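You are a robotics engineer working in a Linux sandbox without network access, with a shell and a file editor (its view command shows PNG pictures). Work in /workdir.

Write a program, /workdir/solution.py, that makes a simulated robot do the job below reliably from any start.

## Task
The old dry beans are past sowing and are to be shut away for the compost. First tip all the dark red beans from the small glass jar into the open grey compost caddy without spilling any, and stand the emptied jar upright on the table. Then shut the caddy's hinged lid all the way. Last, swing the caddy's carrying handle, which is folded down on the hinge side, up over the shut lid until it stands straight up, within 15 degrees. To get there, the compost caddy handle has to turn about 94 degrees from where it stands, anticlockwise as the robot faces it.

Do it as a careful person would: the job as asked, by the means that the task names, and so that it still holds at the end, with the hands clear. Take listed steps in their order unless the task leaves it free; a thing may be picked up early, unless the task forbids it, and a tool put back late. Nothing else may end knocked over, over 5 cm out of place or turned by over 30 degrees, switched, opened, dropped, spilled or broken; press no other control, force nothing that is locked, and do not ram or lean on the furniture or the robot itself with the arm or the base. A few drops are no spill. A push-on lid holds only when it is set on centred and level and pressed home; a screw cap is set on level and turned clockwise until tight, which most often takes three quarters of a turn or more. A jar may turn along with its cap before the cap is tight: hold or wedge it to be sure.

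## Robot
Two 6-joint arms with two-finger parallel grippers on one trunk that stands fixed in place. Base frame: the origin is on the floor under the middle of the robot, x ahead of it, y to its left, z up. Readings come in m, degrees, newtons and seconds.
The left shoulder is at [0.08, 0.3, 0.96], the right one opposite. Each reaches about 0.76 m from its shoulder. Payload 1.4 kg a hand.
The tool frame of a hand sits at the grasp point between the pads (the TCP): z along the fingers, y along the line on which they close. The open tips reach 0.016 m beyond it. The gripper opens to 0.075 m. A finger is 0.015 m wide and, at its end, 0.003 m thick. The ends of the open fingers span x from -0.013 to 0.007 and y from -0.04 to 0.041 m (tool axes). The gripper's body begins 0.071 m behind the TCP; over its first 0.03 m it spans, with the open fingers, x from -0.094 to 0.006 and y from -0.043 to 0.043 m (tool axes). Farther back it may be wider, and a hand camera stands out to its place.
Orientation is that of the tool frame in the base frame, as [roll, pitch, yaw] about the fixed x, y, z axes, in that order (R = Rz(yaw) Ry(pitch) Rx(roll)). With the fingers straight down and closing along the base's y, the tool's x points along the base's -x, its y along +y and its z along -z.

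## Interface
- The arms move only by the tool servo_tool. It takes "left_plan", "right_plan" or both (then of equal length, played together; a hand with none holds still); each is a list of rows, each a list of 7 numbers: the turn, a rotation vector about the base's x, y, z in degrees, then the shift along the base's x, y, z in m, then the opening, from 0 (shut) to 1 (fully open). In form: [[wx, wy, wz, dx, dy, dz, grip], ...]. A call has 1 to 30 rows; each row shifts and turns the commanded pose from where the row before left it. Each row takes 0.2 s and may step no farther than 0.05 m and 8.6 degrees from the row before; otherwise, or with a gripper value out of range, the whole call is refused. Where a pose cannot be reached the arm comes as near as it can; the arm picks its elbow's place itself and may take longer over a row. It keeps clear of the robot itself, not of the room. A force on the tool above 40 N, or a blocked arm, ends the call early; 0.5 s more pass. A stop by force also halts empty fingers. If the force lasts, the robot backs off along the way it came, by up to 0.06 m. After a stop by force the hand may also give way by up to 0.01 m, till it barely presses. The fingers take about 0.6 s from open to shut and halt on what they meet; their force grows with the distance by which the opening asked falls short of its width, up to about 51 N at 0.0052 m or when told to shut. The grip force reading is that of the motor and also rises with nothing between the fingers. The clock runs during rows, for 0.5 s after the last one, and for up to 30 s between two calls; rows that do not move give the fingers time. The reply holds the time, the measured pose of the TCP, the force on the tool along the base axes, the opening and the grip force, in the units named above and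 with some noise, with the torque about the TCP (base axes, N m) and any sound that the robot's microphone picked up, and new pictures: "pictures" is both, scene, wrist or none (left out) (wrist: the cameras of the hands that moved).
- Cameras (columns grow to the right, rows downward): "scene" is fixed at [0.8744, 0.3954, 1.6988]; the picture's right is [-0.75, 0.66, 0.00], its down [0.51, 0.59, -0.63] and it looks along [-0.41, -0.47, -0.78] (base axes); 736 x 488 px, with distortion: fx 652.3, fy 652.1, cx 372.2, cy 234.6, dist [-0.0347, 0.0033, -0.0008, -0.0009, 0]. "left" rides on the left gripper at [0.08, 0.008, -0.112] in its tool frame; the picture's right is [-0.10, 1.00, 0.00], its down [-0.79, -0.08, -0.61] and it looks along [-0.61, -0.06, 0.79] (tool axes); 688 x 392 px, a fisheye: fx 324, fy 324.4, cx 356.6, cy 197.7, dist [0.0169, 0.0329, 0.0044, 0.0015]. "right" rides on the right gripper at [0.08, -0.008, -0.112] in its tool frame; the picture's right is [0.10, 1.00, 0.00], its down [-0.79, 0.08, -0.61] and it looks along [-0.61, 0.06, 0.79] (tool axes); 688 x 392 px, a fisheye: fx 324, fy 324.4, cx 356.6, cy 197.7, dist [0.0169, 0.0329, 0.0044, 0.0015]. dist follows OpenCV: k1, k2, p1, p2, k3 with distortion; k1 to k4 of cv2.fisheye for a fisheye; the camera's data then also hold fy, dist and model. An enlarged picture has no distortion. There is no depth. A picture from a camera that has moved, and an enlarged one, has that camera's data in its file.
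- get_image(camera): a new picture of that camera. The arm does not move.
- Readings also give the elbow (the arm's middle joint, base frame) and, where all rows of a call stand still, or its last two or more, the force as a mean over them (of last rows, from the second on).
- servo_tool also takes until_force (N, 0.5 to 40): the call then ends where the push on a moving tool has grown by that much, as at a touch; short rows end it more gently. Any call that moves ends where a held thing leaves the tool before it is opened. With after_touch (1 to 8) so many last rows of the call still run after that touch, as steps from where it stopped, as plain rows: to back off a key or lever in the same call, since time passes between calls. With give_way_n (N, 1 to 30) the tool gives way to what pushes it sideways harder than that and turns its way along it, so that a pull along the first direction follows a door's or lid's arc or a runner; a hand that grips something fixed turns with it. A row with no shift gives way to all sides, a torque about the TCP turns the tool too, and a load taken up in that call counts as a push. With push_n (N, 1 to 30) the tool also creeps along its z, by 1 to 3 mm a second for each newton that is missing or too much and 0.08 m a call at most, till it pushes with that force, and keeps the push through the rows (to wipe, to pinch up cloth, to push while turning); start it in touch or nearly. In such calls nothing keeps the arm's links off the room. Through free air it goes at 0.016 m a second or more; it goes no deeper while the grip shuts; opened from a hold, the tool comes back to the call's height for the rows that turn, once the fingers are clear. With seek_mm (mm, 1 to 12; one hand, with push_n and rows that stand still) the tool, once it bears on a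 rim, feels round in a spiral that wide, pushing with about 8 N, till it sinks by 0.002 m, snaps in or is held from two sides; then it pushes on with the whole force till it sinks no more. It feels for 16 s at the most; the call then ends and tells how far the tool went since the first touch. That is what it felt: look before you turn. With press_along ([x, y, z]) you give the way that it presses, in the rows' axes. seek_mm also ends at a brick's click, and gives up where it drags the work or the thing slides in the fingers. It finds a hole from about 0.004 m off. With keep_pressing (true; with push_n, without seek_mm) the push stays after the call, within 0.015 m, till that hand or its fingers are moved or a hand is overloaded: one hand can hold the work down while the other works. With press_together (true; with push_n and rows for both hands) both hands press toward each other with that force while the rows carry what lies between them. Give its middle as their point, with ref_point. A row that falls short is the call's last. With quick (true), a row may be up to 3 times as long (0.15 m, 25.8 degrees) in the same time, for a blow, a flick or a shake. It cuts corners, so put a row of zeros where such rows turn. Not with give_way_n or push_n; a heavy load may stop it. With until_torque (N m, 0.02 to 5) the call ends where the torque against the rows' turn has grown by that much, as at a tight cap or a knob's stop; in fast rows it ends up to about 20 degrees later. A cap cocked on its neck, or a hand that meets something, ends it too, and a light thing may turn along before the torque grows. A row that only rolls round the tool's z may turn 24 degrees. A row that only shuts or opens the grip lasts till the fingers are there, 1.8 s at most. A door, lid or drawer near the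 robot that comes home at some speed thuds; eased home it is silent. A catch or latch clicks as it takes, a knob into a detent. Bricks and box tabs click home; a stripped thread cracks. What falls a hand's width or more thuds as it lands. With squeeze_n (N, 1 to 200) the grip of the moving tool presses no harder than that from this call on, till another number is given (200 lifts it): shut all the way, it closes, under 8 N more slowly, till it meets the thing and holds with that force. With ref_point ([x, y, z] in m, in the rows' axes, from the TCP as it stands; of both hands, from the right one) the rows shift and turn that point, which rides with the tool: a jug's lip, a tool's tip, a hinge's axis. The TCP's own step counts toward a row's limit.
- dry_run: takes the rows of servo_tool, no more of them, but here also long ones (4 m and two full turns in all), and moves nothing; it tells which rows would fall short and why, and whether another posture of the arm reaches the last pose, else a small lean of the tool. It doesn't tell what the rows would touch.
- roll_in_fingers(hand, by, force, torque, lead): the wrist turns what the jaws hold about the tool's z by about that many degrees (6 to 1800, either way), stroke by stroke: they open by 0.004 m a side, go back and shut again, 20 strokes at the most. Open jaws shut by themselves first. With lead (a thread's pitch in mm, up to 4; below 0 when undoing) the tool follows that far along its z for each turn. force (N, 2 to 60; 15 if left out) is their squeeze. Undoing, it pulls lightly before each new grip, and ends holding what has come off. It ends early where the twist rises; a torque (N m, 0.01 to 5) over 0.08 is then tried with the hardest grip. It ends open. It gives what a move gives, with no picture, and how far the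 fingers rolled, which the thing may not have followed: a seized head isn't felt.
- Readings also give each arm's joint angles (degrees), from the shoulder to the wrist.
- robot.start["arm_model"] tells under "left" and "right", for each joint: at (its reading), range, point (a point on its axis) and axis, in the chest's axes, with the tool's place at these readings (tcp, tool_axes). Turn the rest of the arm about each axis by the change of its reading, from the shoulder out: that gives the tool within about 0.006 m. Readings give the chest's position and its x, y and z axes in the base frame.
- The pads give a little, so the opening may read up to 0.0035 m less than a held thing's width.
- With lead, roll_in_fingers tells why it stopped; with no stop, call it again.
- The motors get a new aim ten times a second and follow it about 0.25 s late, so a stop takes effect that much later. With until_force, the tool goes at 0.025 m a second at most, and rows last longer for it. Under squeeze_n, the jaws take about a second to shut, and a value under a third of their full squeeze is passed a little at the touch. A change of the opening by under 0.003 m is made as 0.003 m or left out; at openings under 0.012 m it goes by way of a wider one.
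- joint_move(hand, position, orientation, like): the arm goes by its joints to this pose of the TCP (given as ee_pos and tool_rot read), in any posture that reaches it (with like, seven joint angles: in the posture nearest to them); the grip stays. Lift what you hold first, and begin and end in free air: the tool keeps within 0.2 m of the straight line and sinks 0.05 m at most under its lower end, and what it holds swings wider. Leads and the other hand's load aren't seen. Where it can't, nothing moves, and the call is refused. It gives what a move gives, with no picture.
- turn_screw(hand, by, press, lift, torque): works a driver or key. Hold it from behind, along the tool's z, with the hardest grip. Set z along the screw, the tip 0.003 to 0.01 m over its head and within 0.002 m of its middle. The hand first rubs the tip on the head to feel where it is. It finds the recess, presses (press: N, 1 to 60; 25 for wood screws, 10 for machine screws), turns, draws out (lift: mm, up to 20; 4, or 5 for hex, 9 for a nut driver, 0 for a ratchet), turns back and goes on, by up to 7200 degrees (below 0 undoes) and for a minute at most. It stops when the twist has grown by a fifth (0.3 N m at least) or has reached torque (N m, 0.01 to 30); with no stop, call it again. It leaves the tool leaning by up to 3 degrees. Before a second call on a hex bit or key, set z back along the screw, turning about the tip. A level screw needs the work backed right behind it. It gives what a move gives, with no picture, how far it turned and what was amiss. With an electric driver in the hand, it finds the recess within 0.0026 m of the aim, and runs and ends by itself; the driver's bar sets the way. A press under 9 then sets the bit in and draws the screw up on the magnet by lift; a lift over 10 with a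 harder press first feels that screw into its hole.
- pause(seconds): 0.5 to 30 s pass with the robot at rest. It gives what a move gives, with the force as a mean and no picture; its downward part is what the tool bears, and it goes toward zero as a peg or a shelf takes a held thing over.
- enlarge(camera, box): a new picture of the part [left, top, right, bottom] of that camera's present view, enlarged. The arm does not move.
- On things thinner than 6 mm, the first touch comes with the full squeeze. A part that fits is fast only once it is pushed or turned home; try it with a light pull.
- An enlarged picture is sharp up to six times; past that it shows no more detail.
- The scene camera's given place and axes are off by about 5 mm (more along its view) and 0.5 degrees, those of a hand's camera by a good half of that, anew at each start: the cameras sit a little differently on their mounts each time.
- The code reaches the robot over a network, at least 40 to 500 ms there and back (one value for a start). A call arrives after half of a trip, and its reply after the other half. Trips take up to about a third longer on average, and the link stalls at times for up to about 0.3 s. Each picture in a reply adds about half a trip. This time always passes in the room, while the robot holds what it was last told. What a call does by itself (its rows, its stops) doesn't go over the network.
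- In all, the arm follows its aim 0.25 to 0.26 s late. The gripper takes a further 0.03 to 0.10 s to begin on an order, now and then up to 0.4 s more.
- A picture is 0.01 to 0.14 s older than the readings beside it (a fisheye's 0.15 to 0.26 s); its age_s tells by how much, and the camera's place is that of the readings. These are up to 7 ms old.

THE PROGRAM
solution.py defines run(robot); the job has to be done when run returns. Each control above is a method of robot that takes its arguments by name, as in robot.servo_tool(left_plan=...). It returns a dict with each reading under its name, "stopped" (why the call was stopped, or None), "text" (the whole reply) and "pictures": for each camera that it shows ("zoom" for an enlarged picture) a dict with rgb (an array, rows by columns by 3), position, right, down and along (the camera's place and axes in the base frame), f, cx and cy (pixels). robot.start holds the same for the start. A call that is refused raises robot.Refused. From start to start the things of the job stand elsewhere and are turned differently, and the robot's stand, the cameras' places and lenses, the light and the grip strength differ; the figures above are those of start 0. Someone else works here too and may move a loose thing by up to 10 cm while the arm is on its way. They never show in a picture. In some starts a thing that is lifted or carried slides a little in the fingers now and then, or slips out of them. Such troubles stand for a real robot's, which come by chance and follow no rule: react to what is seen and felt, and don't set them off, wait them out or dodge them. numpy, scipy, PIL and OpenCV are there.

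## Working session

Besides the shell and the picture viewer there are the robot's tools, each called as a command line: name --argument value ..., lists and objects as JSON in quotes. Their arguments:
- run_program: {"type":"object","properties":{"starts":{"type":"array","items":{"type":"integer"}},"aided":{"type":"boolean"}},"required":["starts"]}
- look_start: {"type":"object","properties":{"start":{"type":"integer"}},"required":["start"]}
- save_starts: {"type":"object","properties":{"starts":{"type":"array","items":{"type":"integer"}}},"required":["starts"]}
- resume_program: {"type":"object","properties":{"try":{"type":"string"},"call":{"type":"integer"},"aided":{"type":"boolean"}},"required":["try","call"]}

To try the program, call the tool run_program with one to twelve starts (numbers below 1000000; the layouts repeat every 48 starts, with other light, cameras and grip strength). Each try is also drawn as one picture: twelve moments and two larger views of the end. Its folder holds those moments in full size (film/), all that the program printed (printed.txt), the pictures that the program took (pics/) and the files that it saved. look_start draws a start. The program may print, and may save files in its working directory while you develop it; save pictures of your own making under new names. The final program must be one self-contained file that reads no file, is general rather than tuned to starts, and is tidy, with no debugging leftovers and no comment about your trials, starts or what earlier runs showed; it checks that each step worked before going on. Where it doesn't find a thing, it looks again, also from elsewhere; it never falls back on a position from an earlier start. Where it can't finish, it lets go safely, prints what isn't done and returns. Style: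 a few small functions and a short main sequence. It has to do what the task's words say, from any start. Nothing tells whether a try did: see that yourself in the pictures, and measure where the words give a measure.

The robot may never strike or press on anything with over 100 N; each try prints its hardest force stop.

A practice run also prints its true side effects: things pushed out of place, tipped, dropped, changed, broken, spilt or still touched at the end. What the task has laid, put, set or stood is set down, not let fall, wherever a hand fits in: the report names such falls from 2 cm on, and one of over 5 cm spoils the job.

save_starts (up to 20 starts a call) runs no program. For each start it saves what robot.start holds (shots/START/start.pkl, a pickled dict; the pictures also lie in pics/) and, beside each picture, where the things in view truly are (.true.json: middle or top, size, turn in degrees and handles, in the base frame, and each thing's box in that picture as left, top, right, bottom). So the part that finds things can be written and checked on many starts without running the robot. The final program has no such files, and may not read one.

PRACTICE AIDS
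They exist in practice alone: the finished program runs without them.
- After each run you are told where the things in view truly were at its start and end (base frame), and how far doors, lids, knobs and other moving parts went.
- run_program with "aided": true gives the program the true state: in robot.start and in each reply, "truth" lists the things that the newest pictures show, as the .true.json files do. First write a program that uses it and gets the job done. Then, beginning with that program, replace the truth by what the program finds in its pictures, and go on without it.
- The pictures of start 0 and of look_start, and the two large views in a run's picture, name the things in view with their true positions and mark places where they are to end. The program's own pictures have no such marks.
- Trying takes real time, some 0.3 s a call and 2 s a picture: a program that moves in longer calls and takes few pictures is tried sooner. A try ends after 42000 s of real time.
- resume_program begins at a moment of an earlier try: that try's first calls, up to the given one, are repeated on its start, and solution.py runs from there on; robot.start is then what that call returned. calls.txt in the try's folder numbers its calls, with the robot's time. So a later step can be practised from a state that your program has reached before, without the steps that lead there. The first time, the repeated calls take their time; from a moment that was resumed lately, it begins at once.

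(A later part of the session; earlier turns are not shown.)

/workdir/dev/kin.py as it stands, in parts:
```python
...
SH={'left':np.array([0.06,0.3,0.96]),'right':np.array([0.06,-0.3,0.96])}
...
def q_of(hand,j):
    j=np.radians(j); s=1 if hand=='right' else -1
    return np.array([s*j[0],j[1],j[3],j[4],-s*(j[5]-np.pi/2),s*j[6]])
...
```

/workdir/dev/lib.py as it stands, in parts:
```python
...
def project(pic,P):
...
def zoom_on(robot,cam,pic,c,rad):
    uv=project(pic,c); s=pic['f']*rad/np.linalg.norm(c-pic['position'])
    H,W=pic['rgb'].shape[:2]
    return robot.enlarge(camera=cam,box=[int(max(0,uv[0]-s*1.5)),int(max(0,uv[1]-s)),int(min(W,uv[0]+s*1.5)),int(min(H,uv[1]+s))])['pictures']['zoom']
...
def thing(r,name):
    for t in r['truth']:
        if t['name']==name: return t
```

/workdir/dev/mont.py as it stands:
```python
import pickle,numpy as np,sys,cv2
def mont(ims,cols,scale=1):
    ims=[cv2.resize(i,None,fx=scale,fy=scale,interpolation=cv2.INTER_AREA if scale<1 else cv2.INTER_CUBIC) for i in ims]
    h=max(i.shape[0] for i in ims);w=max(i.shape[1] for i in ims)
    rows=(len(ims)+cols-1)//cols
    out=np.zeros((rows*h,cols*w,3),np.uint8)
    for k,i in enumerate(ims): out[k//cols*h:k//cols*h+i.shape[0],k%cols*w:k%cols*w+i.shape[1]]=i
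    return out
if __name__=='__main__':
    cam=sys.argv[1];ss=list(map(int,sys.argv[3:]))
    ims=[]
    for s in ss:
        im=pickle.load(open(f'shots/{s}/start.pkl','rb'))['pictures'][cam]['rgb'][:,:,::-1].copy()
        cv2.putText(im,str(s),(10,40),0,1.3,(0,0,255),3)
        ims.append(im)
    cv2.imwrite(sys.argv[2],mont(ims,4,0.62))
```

View /workdir/dev/v.png

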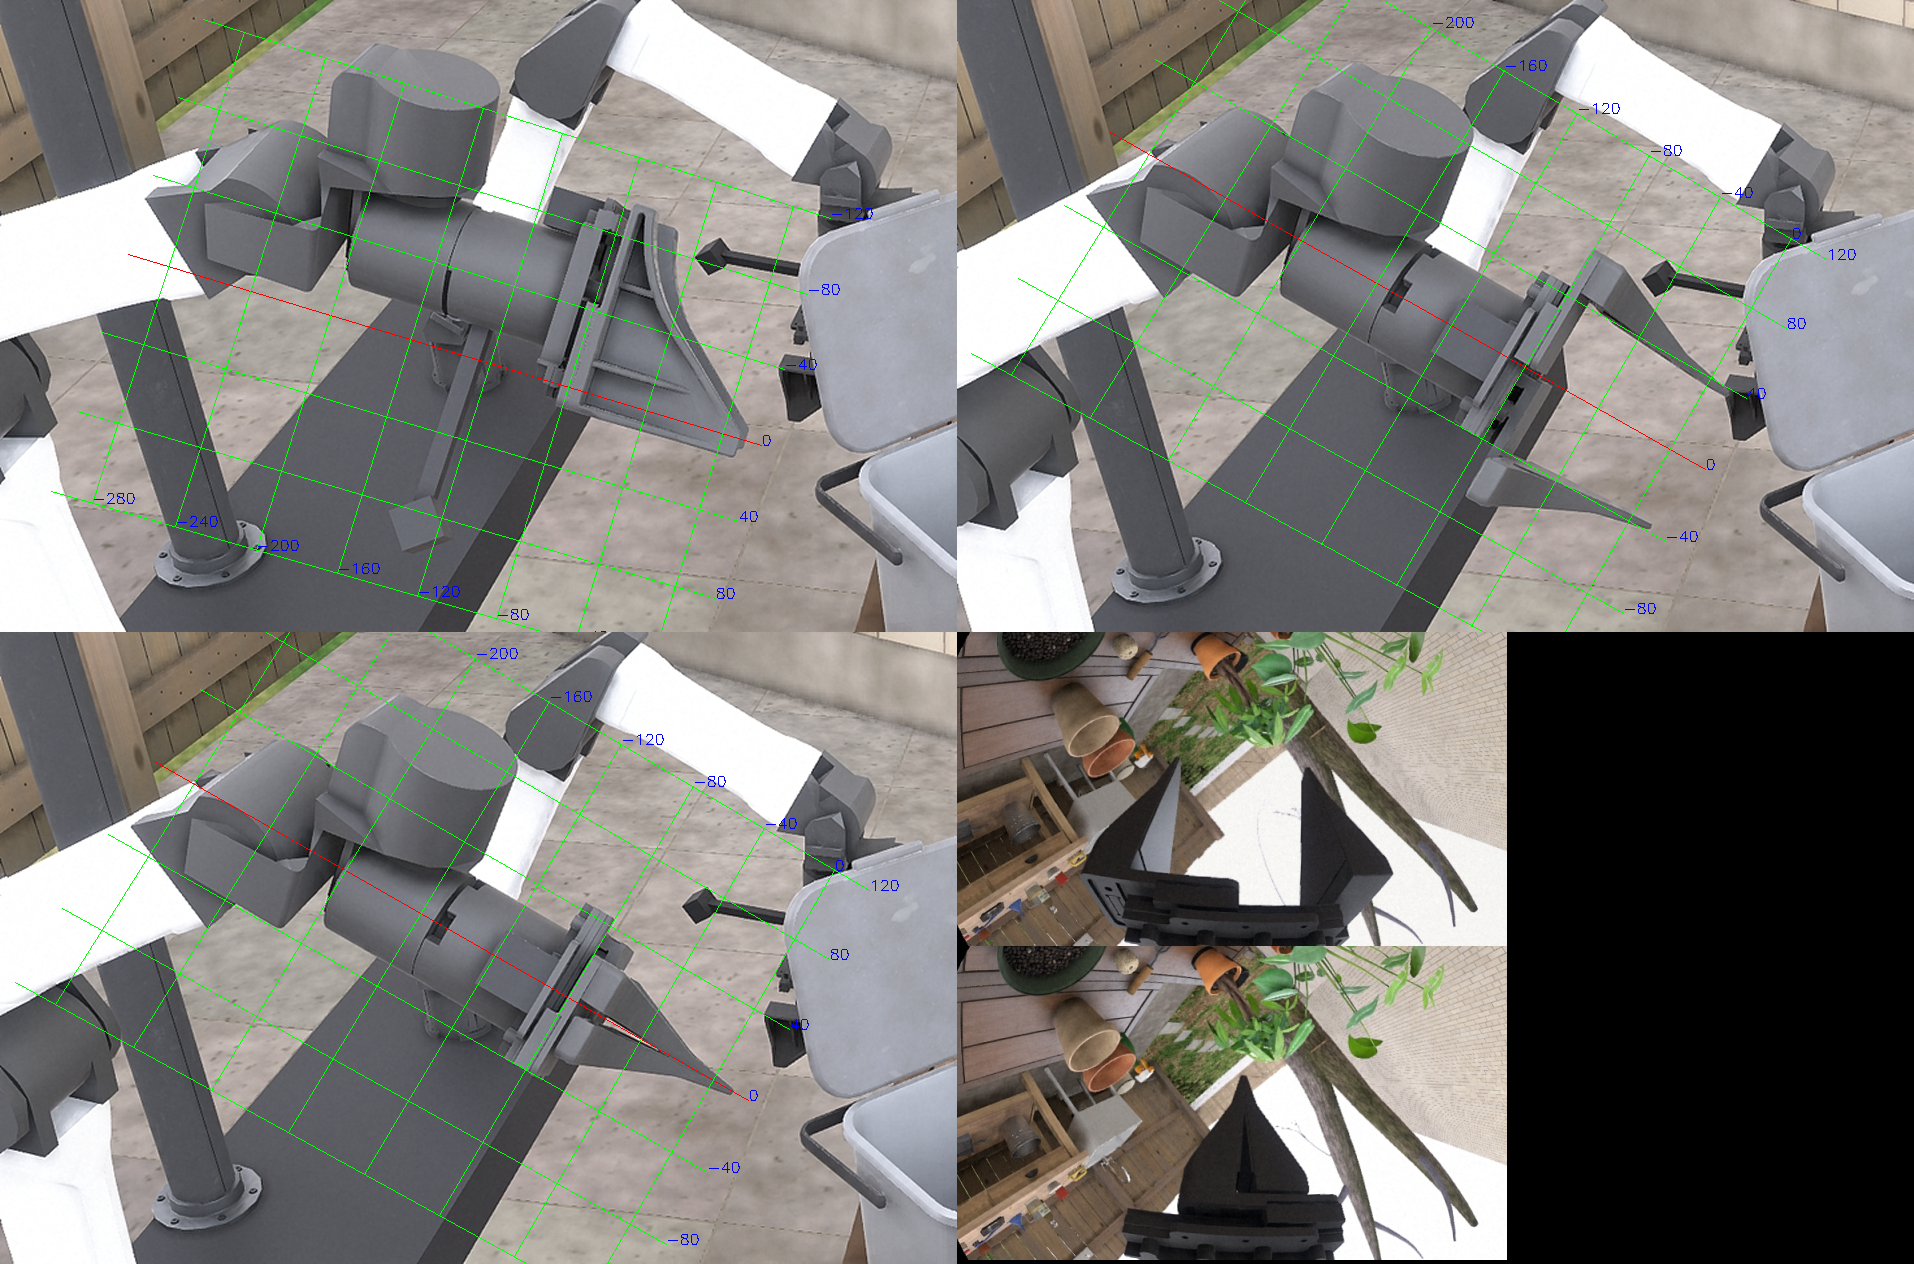

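```bash
cd /workdir/dev; cat > t2.py <<'E'
from lib import *
import collections
L={}
for s in range(48):
    d=pickle.load(open(f'../shots/{s}/start.pkl','rb'))
    T={}
    for s2 in (s,s+48):
      for c in ['left','right','scene']:
        try:
            for t in json.load(open(f'../shots/{s2}/pics/000_{c}.true.json'))['things']: T[t['name']]=t
        except FileNotFoundError: pass
    c=T['compost caddy'];l=T['compost caddy lid']; hd=np.array(l['pivot'][:2])-c['centre'][:2]
    yaw=np.radians(c['yaw']+90)
    L[s]=dict(jar=np.array(T['jar of bean seeds']['centre'][:2]),caddy=np.array([*c['centre'][:2],yaw]),q={h:q_of(h,d[h+'_joint angles']) for h in SH},things=T)
    a,b=np.array(d['left_ee_pos']),np.array(d['right_ee_pos'])
    if np.linalg.norm(a-[.397,.3,.885])>.01 or np.linalg.norm(b-[.397,-.3,.885])>.01: print(s,a,d['left_tool_rot'],b,d['right_tool_rot'])
pickle.dump(L,open('layouts.pkl','wb'))
O=collections.defaultdict(list)
for s,l in L.items():
    tb=l['things'].get('patio table')
    if not tb: continue
    y=np.radians(tb['yaw']); M=np.array([[np.cos(y),np.sin(y)],[-np.sin(y),np.cos(y)]])
    for n,t in l['things'].items():
        if 'centre' in t: O[n].append([*(M@(np.array(t['centre'][:2])-tb['top'][:2])),t['centre'][2],*t.get('size',[0,0,0])])
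for n,v in O.items(): v=np.array(v); print(n,len(v),v.min(0)[:2],v.max(0)[:2],v[0,2:])
E
python3 t2.py
```

```text
5 [0.2924 0.3766 0.8843] [-179.9, 0.0, 179.5] [ 0.3939 -0.2998  0.8845] [-179.6, -0.7, -179.5]
6 [0.4967 0.3028 0.8849] [179.6, 0.0, -179.5] [ 0.3942 -0.2994  0.8846] [-179.7, -0.7, -179.5]
15 [0.3067 0.3027 0.8851] [179.5, 0.4, -179.9] [ 0.3978 -0.2975  0.8844] [179.6, 0.1, -179.4]
18 [0.3094 0.3026 0.8854] [179.7, 0.9, -179.9] [ 0.399  -0.3009  0.8849] [-179.6, 0.4, -179.6]
22 [0.307  0.3019 0.8846] [179.6, 0.3, 179.9] [ 0.3991 -0.3004  0.8845] [-179.6, 0.5, -179.7]
24 [0.3004 0.2461 0.8843] [179.8, 0.3, -180.0] [ 0.3973 -0.3014  0.884 ] [-179.6, 0.1, -179.8]
25 [0.3763 0.4102 0.8882] [180.0, -0.3, 179.9] [ 0.3976 -0.3016  0.8844] [-179.6, 0.1, -179.7]
27 [0.3067 0.2977 0.8849] [-179.6, 0.4, 179.4] [ 0.3975 -0.3031  0.8843] [-179.6, 0.1, -180.0]
33 [0.3071 0.2991 0.8853] [-179.6, 0.4, 179.7] [ 0.3994 -0.2974  0.8843] [179.6, 0.5, -179.4]
36 [0.3061 0.3006 0.8846] [-179.6, 0.2, -179.9] [ 0.3969 -0.3008  0.8843] [179.5, -0.1, 179.9]
40 [0.3976 0.3003 0.8873] [179.6, 0.2, 179.5] [ 0.1898 -0.6259  0.8916] [-179.3, 0.6, 179.7]
41 [0.3071 0.3022 0.8848] [179.8, 0.4, -179.9] [ 0.3982 -0.3033  0.8844] [-179.5, 0.2, -180.0]
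47 [0.3029 0.3027 0.8909] [179.7, -0.5, -179.9] [ 0.3978 -0.3004  0.8844] [179.5, 0.2, 180.0]
jar of bean seeds 40 [ 0.116  -0.3175] [ 0.3521 -0.082 ] [0.783 0.068 0.066 0.085]
compost caddy 40 [-0.1923 -0.2623] [ 0.0445 -0.0757] [0.834 0.216 0.19  0.188]
compost caddy lid 40 [-0.286 -0.349] [0.14   0.0417] [1.019 0.    0.    0.   ]
compost caddy handle 40 [-0.25  -0.313] [0.1054 0.0057] [0.893 0.    0.    0.   ]
garden trowel 31 [-0.2305  0.1301] [-0.2298  0.131 ] [0.755 0.29  0.07  0.03 ]
watering can 31 [-0.5756  0.029 ] [-0.5742  0.0304] [0.846 0.321 0.104 0.211]
sponge 33 [-0.6003 -0.2008] [-0.5989 -0.1994] [0.756 0.    0.    0.   ]
leaf stalk 27 [-0.3571  0.2609] [-0.3564  0.2616] [1.02 0.   0.   0.  ]
elephant ear plant 25 [-0.2051  0.2892] [-0.2036  0.2906] [0.898 0.116 0.114 0.302]
grey clay pot 25 [-0.2065  0.2892] [-0.2051  0.2906] [0.812 0.131 0.131 0.144]
elephant ear bulb 8 [-0.6286  0.2397] [-0.6286  0.2411] [0.789 0.164 0.108 0.097]
glass jar 1 [-0.0658  0.3599] [-0.0658  0.3599] [0.827 0.091 0.089 0.174]
green mixing tub 10 [ 0.565 -0.17 ] [ 0.565 -0.17 ] [0.776 0.228 0.225 0.072]
soil scoop 5 [ 0.335 -0.   ] [ 0.335 -0.   ] [0.761 0.219 0.075 0.041]
monstera plant label 2 [0.355 0.09 ] [0.355 0.09 ] [0.741 0.125 0.018 0.002]
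money tree plant label 2 [0.355 0.125] [0.355 0.125] [0.741 0.125 0.018 0.002]
extra large clay pot 1 [-0.885  0.15 ] [-0.885  0.15 ] [0.873 0.31  0.31  0.267]
ball of twine 1 [0.605 0.07 ] [0.605 0.07 ] [0.768 0.059 0.059 0.056]
alocasia plant label 1 [0.355 0.16 ] [0.355 0.16 ] [0.741 0.125 0.018 0.002]
```

```bash
cd /workdir; python3 - <<'E'
import sys;sys.path.insert(0,'dev')
from mont import *
ims=[]
for s in [25,32,40,47,33,37]:
    im=pickle.load(open(f'shots/{s}/start.pkl','rb'))['pictures']['scene']['rgb'][:,:,::-1].copy(); cv2.putText(im,str(s),(10,40),0,1.3,(0,0,255),3); ims.append(im)
cv2.imwrite('dev/v.png',mont(ims,3,0.75))
E
```

```text
(no output)
```

View /workdir/dev/v.png

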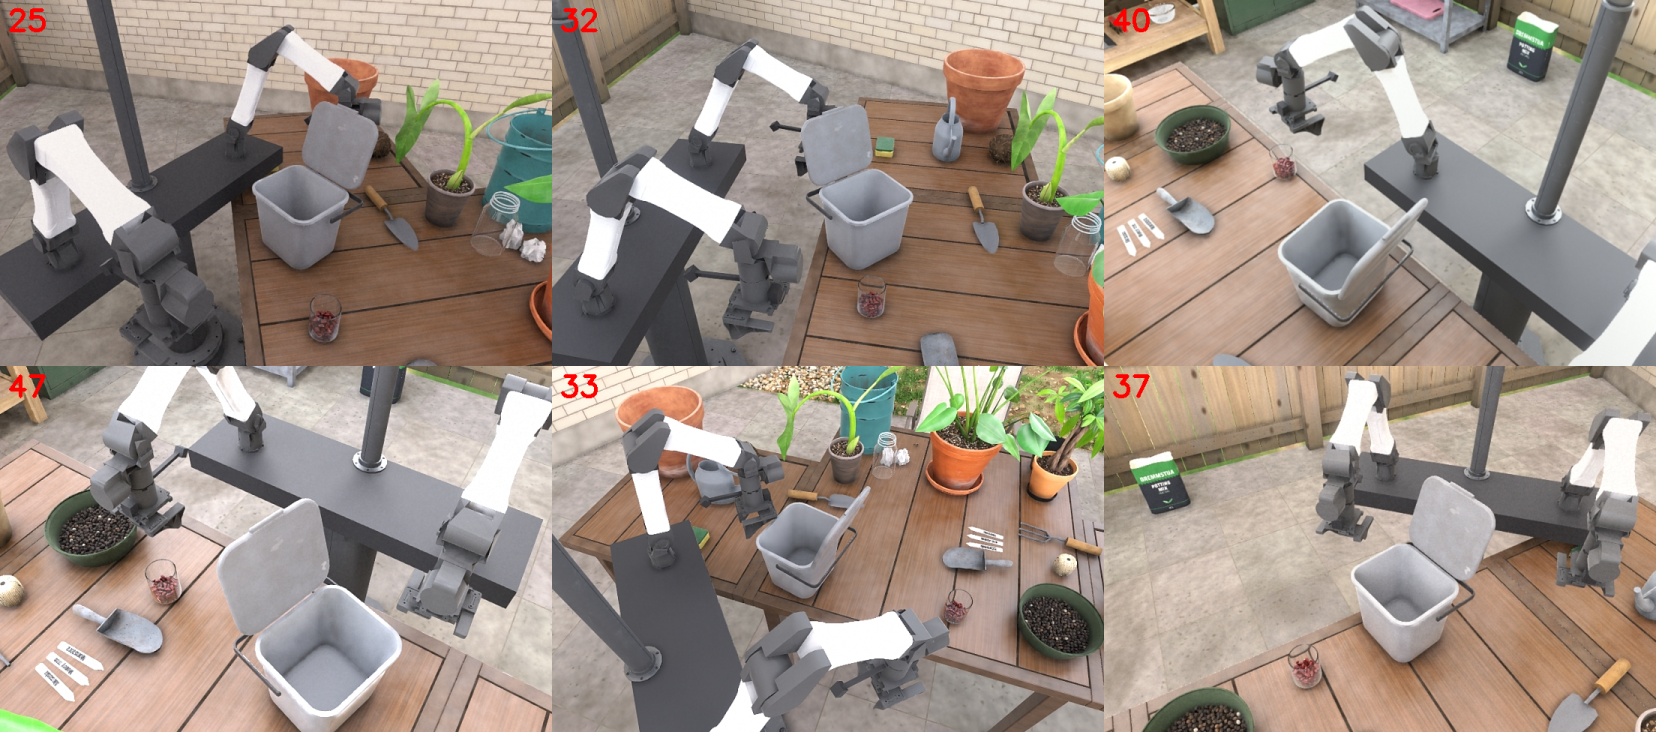

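```bash
cd /workdir; cat > solution.py <<'E'
import sys; sys.path.insert(0,'/workdir/dev')
from lib import *
def run(robot):
    sc=robot.start['pictures']['scene']
    c=thing(robot.start,'compost caddy'); l=thing(robot.start,'compost caddy lid')
    cc=np.array(c['centre']); m=(cc*0.6+0.4*np.array(l['centre']))
    out=dict(truth=robot.start['truth'],zoom=zoom_on(robot,'scene',sc,m,0.21),handle=zoom_on(robot,'scene',sc,np.array(thing(robot.start,'compost caddy handle')['centre']),0.11))
    pickle.dump(out,open('out.pkl','wb'))
E
```

```text
(no output)
```

run_program --starts '[14,15,33,43]' --aided true

```text
start 14: the program ran to its end; ended at 1 s after 2 calls; force stops 0; side effects: none; picture: runs/008_start14/film.png
truly, at the start (base frame, m): jar of bean seeds middle [0.683, -0.103, 0.783], turned 72.0 degrees; compost caddy middle [0.63, 0.081, 0.834], turned -140.0 degrees; compost caddy lid middle [0.714, -0.019, 1.019], turned to 108.0 degrees (shut 0.0, open 108.0); compost caddy handle middle [0.69, 0.01, 0.893], turned to -94.0 degrees (shut -94.0, open 94.0); garden trowel middle [0.612, 0.393, 0.755], turned -37.0 degrees; watering can middle [0.297, 0.566, 0.846], turned 135.0 degrees; sponge middle [0.117, 0.421, 0.756]; leaf stalk middle [0.615, 0.575, 1.02], turned to -0.0 degrees (shut 0.0, open 60.0); elephant ear plant middle [0.743, 0.488, 0.898], turned -45.0 degrees; grey clay pot middle [0.742, 0.488, 0.812], turned -45.0 degrees
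truly, at the end (base frame, m): jar of bean seeds middle [0.683, -0.103, 0.783], turned 72.0 degrees; compost caddy middle [0.63, 0.081, 0.834], turned -140.0 degrees; compost caddy lid middle [0.714, -0.019, 1.019], turned to 108.0 degrees (shut 0.0, open 108.0); compost caddy handle middle [0.69, 0.01, 0.893], turned to -94.0 degrees (shut -94.0, open 94.0); garden trowel middle [0.612, 0.393, 0.755], turned -37.0 degrees; watering can middle [0.297, 0.566, 0.846], turned 135.0 degrees; sponge middle [0.117, 0.421, 0.756]; leaf stalk middle [0.615, 0.575, 1.02], turned to -0.0 degrees (shut 0.0, open 60.0); elephant ear plant middle [0.743, 0.488, 0.898], turned -45.0 degrees; grey clay pot middle [0.742, 0.488, 0.812], turned -45.0 degrees
truly, parts that move: compost caddy lid turns from 0 (shut) to 108 (open) degrees: 108 at the start, 108 to 108 on the way, 108 at the end; compost caddy handle turns from -94 (shut) to 94 (open) degrees: -94 at the start, -94 to -94 on the way, -94 at the end; leaf stalk turns from 0 (shut) to 60 (open) degrees: -0 at the start, -0 to -0 on the way, -0 at the end

start 15: the program ran to its end; ended at 0 s after 2 calls; force stops 0; side effects: none; picture: runs/008_start15/film.png
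truly, at the start (base frame, m): jar of bean seeds middle [0.617, -0.208, 0.783], turned -80.0 degrees; compost caddy middle [0.533, 0.165, 0.834], turned -55.0 degrees; patio table top [0.682, 0.138, 0.74], turned -45.0 degrees; compost caddy lid middle [0.64, 0.239, 1.019], turned to 108.0 degrees (shut 0.0, open 108.0); compost caddy handle middle [0.61, 0.218, 0.893], turned to -94.0 degrees (shut -94.0, open 94.0); sponge middle [0.117, 0.421, 0.756]; watering can middle [0.297, 0.566, 0.846], turned 135.0 degrees; garden trowel middle [0.612, 0.393, 0.755], turned -37.0 degrees; leaf stalk middle [0.615, 0.575, 1.02], turned to -0.0 degrees (shut 0.0, open 60.0)
truly, at the end (base frame, m): jar of bean seeds middle [0.617, -0.208, 0.783], turned -80.0 degrees; compost caddy middle [0.533, 0.165, 0.834], turned -55.0 degrees; patio table top [0.682, 0.138, 0.74], turned -45.0 degrees; compost caddy lid middle [0.64, 0.239, 1.019], turned to 108.0 degrees (shut 0.0, open 108.0); compost caddy handle middle [0.61, 0.218, 0.893], turned to -94.0 degrees (shut -94.0, open 94.0); sponge middle [0.117, 0.421, 0.756]; watering can middle [0.297, 0.566, 0.846], turned 135.0 degrees; garden trowel middle [0.612, 0.393, 0.755], turned -37.0 degrees; leaf stalk middle [0.615, 0.575, 1.02], turned to -0.0 degrees (shut 0.0, open 60.0)
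truly, parts that move: compost caddy lid turns from 0 (shut) to 108 (open) degrees: 108 at the start, 108 to 108 on the way, 108 at the end; compost caddy handle turns from -94 (shut) to 94 (open) degrees: -94 at the start, -94 to -94 on the way, -94 at the end; leaf stalk turns from 0 (shut) to 60 (open) degrees: -0 at the start, -0 to -0 on the way, -0 at the end

start 33: the program ran to its end; ended at 1 s after 2 calls; force stops 0; side effects: none; picture: runs/008_start33/film.png
truly, at the start (base frame, m): jar of bean seeds middle [0.771, -0.177, 0.783], turned 18.0 degrees; compost caddy middle [0.437, 0.164, 0.834], turned -148.0 degrees; patio table top [0.718, 0.173, 0.74], turned -45.0 degrees; compost caddy lid middle [0.507, 0.054, 1.019], turned to 108.0 degrees (shut 0.0, open 108.0); compost caddy handle middle [0.487, 0.085, 0.893], turned to -94.0 degrees (shut -94.0, open 94.0); sponge middle [0.152, 0.456, 0.756]; watering can middle [0.332, 0.601, 0.846], turned 135.0 degrees; garden trowel middle [0.647, 0.428, 0.755], turned -37.0 degrees
truly, at the end (base frame, m): jar of bean seeds middle [0.771, -0.177, 0.783], turned 18.0 degrees; compost caddy middle [0.437, 0.164, 0.834], turned -148.0 degrees; patio table top [0.718, 0.173, 0.74], turned -45.0 degrees; compost caddy lid middle [0.507, 0.054, 1.019], turned to 108.0 degrees (shut 0.0, open 108.0); compost caddy handle middle [0.487, 0.085, 0.893], turned to -94.0 degrees (shut -94.0, open 94.0); sponge middle [0.152, 0.456, 0.756]; watering can middle [0.332, 0.601, 0.846], turned 135.0 degrees; garden trowel middle [0.647, 0.428, 0.755], turned -37.0 degrees
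truly, parts that move: compost caddy lid turns from 0 (shut) to 108 (open) degrees: 108 at the start, 108 to 108 on the way, 108 at the end; compost caddy handle turns from -94 (shut) to 94 (open) degrees: -94 at the start, -94 to -94 on the way, -94 at the end

start 43: the program ran to its end; ended at 1 s after 2 calls; force stops 0; side effects: none; picture: runs/008_start43/film.png
truly, at the start (base frame, m): jar of bean seeds middle [0.742, -0.209, 0.783], turned 70.0 degrees; compost caddy middle [0.653, 0.04, 0.834], turned 66.0 degrees; patio table top [0.88, 0.015, 0.74], turned -90.0 degrees; compost caddy lid middle [0.534, 0.093, 1.019], turned to 108.0 degrees (shut 0.0, open 108.0); compost caddy handle middle [0.568, 0.078, 0.893], turned to -94.0 degrees (shut -94.0, open 94.0); green mixing tub middle [0.71, -0.55, 0.776], turned -90.0 degrees; sponge middle [0.68, 0.615, 0.756]
truly, at the end (base frame, m): jar of bean seeds middle [0.742, -0.209, 0.783], turned 70.0 degrees; compost caddy middle [0.653, 0.04, 0.834], turned 66.0 degrees; patio table top [0.88, 0.015, 0.74], turned -90.0 degrees; compost caddy lid middle [0.534, 0.093, 1.019], turned to 108.0 degrees (shut 0.0, open 108.0); compost caddy handle middle [0.568, 0.078, 0.893], turned to -94.0 degrees (shut -94.0, open 94.0); green mixing tub middle [0.71, -0.55, 0.776], turned -90.0 degrees; sponge middle [0.68, 0.615, 0.756]
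truly, parts that move: compost caddy lid turns from 0 (shut) to 108 (open) degrees: 108 at the start, 108 to 108 on the way, 108 at the end; compost caddy handle turns from -94 (shut) to 94 (open) degrees: -94 at the start, -94 to -94 on the way, -94 at the end
```

```bash
cd /workdir/dev; cat > v2.py <<'E'
from lib import *
from mont import mont
def rrect(hx,hy,r,n=6):
    a=np.linspace(0,np.pi/2,n); P=[]
    for k,(sx,sy) in enumerate([(1,1),(-1,1),(-1,-1),(1,-1)]):
        P+=list(np.c_[sx*(hx-r)+r*np.cos(a+k*np.pi/2),sy*(hy-r)+r*np.sin(a+k*np.pi/2)])
    return np.array(P+[P[0]])
def model():
    C=[]
    for hx,hy,r,z in [(.095,.108,.032,.185),(.086,.099,.024,.188),(.075,.088,.028,0)]:
        p=rrect(hx,hy,r); C.append(np.c_[p,np.full(len(p),z)])
    a=np.radians(108); l=np.array([-np.cos(a),0,np.sin(a)]); n=np.array([np.sin(a),0,np.cos(a)])
    p=rrect(.095,.108,.032)
    for t in (0,.012): C.append(np.array([.095,0,.189])+(p[:,:1]+.095)*l+p[:,1:]*np.array([0,1,0])+t*n)
    b=np.radians(-94); r=np.array([-np.sin(b),0,np.cos(b)])
    C.append(np.array([[0,0,.16]+k*r+[0,y,0] for k,y in [(0,.113),(.112,.113),(.127,.098),(.127,-.098),(.112,-.113),(0,-.113)]]))
    return C
if __name__=='__main__':
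  ims=[]
  for s in [14,15,33,43]:
    o=pickle.load(open(f'../runs/008_start{s}/out.pkl','rb'))
    c=thing(o,'compost caddy'); y=np.radians(c['yaw']+90); R=Rot.from_rotvec([0,0,y]).as_matrix()
    z=o['zoom']; im=z['rgb'][:,:,::-1].copy(); im=cv2.resize(im,None,fx=1.5,fy=1.5,interpolation=cv2.INTER_CUBIC)
    for P in model():
        uv=(project(z,P@R.T+[*c['centre'][:2],.74])+.5)*1.5-.5
        cv2.polylines(im,[(uv*16).astype(np.int32)],False,(0,0,255),1,cv2.LINE_AA,4)
    ims.append(im[:,220:900])
  cv2.imwrite('v.png',mont(ims,2))
E
python3 v2.py
```

```text
(no output)
```

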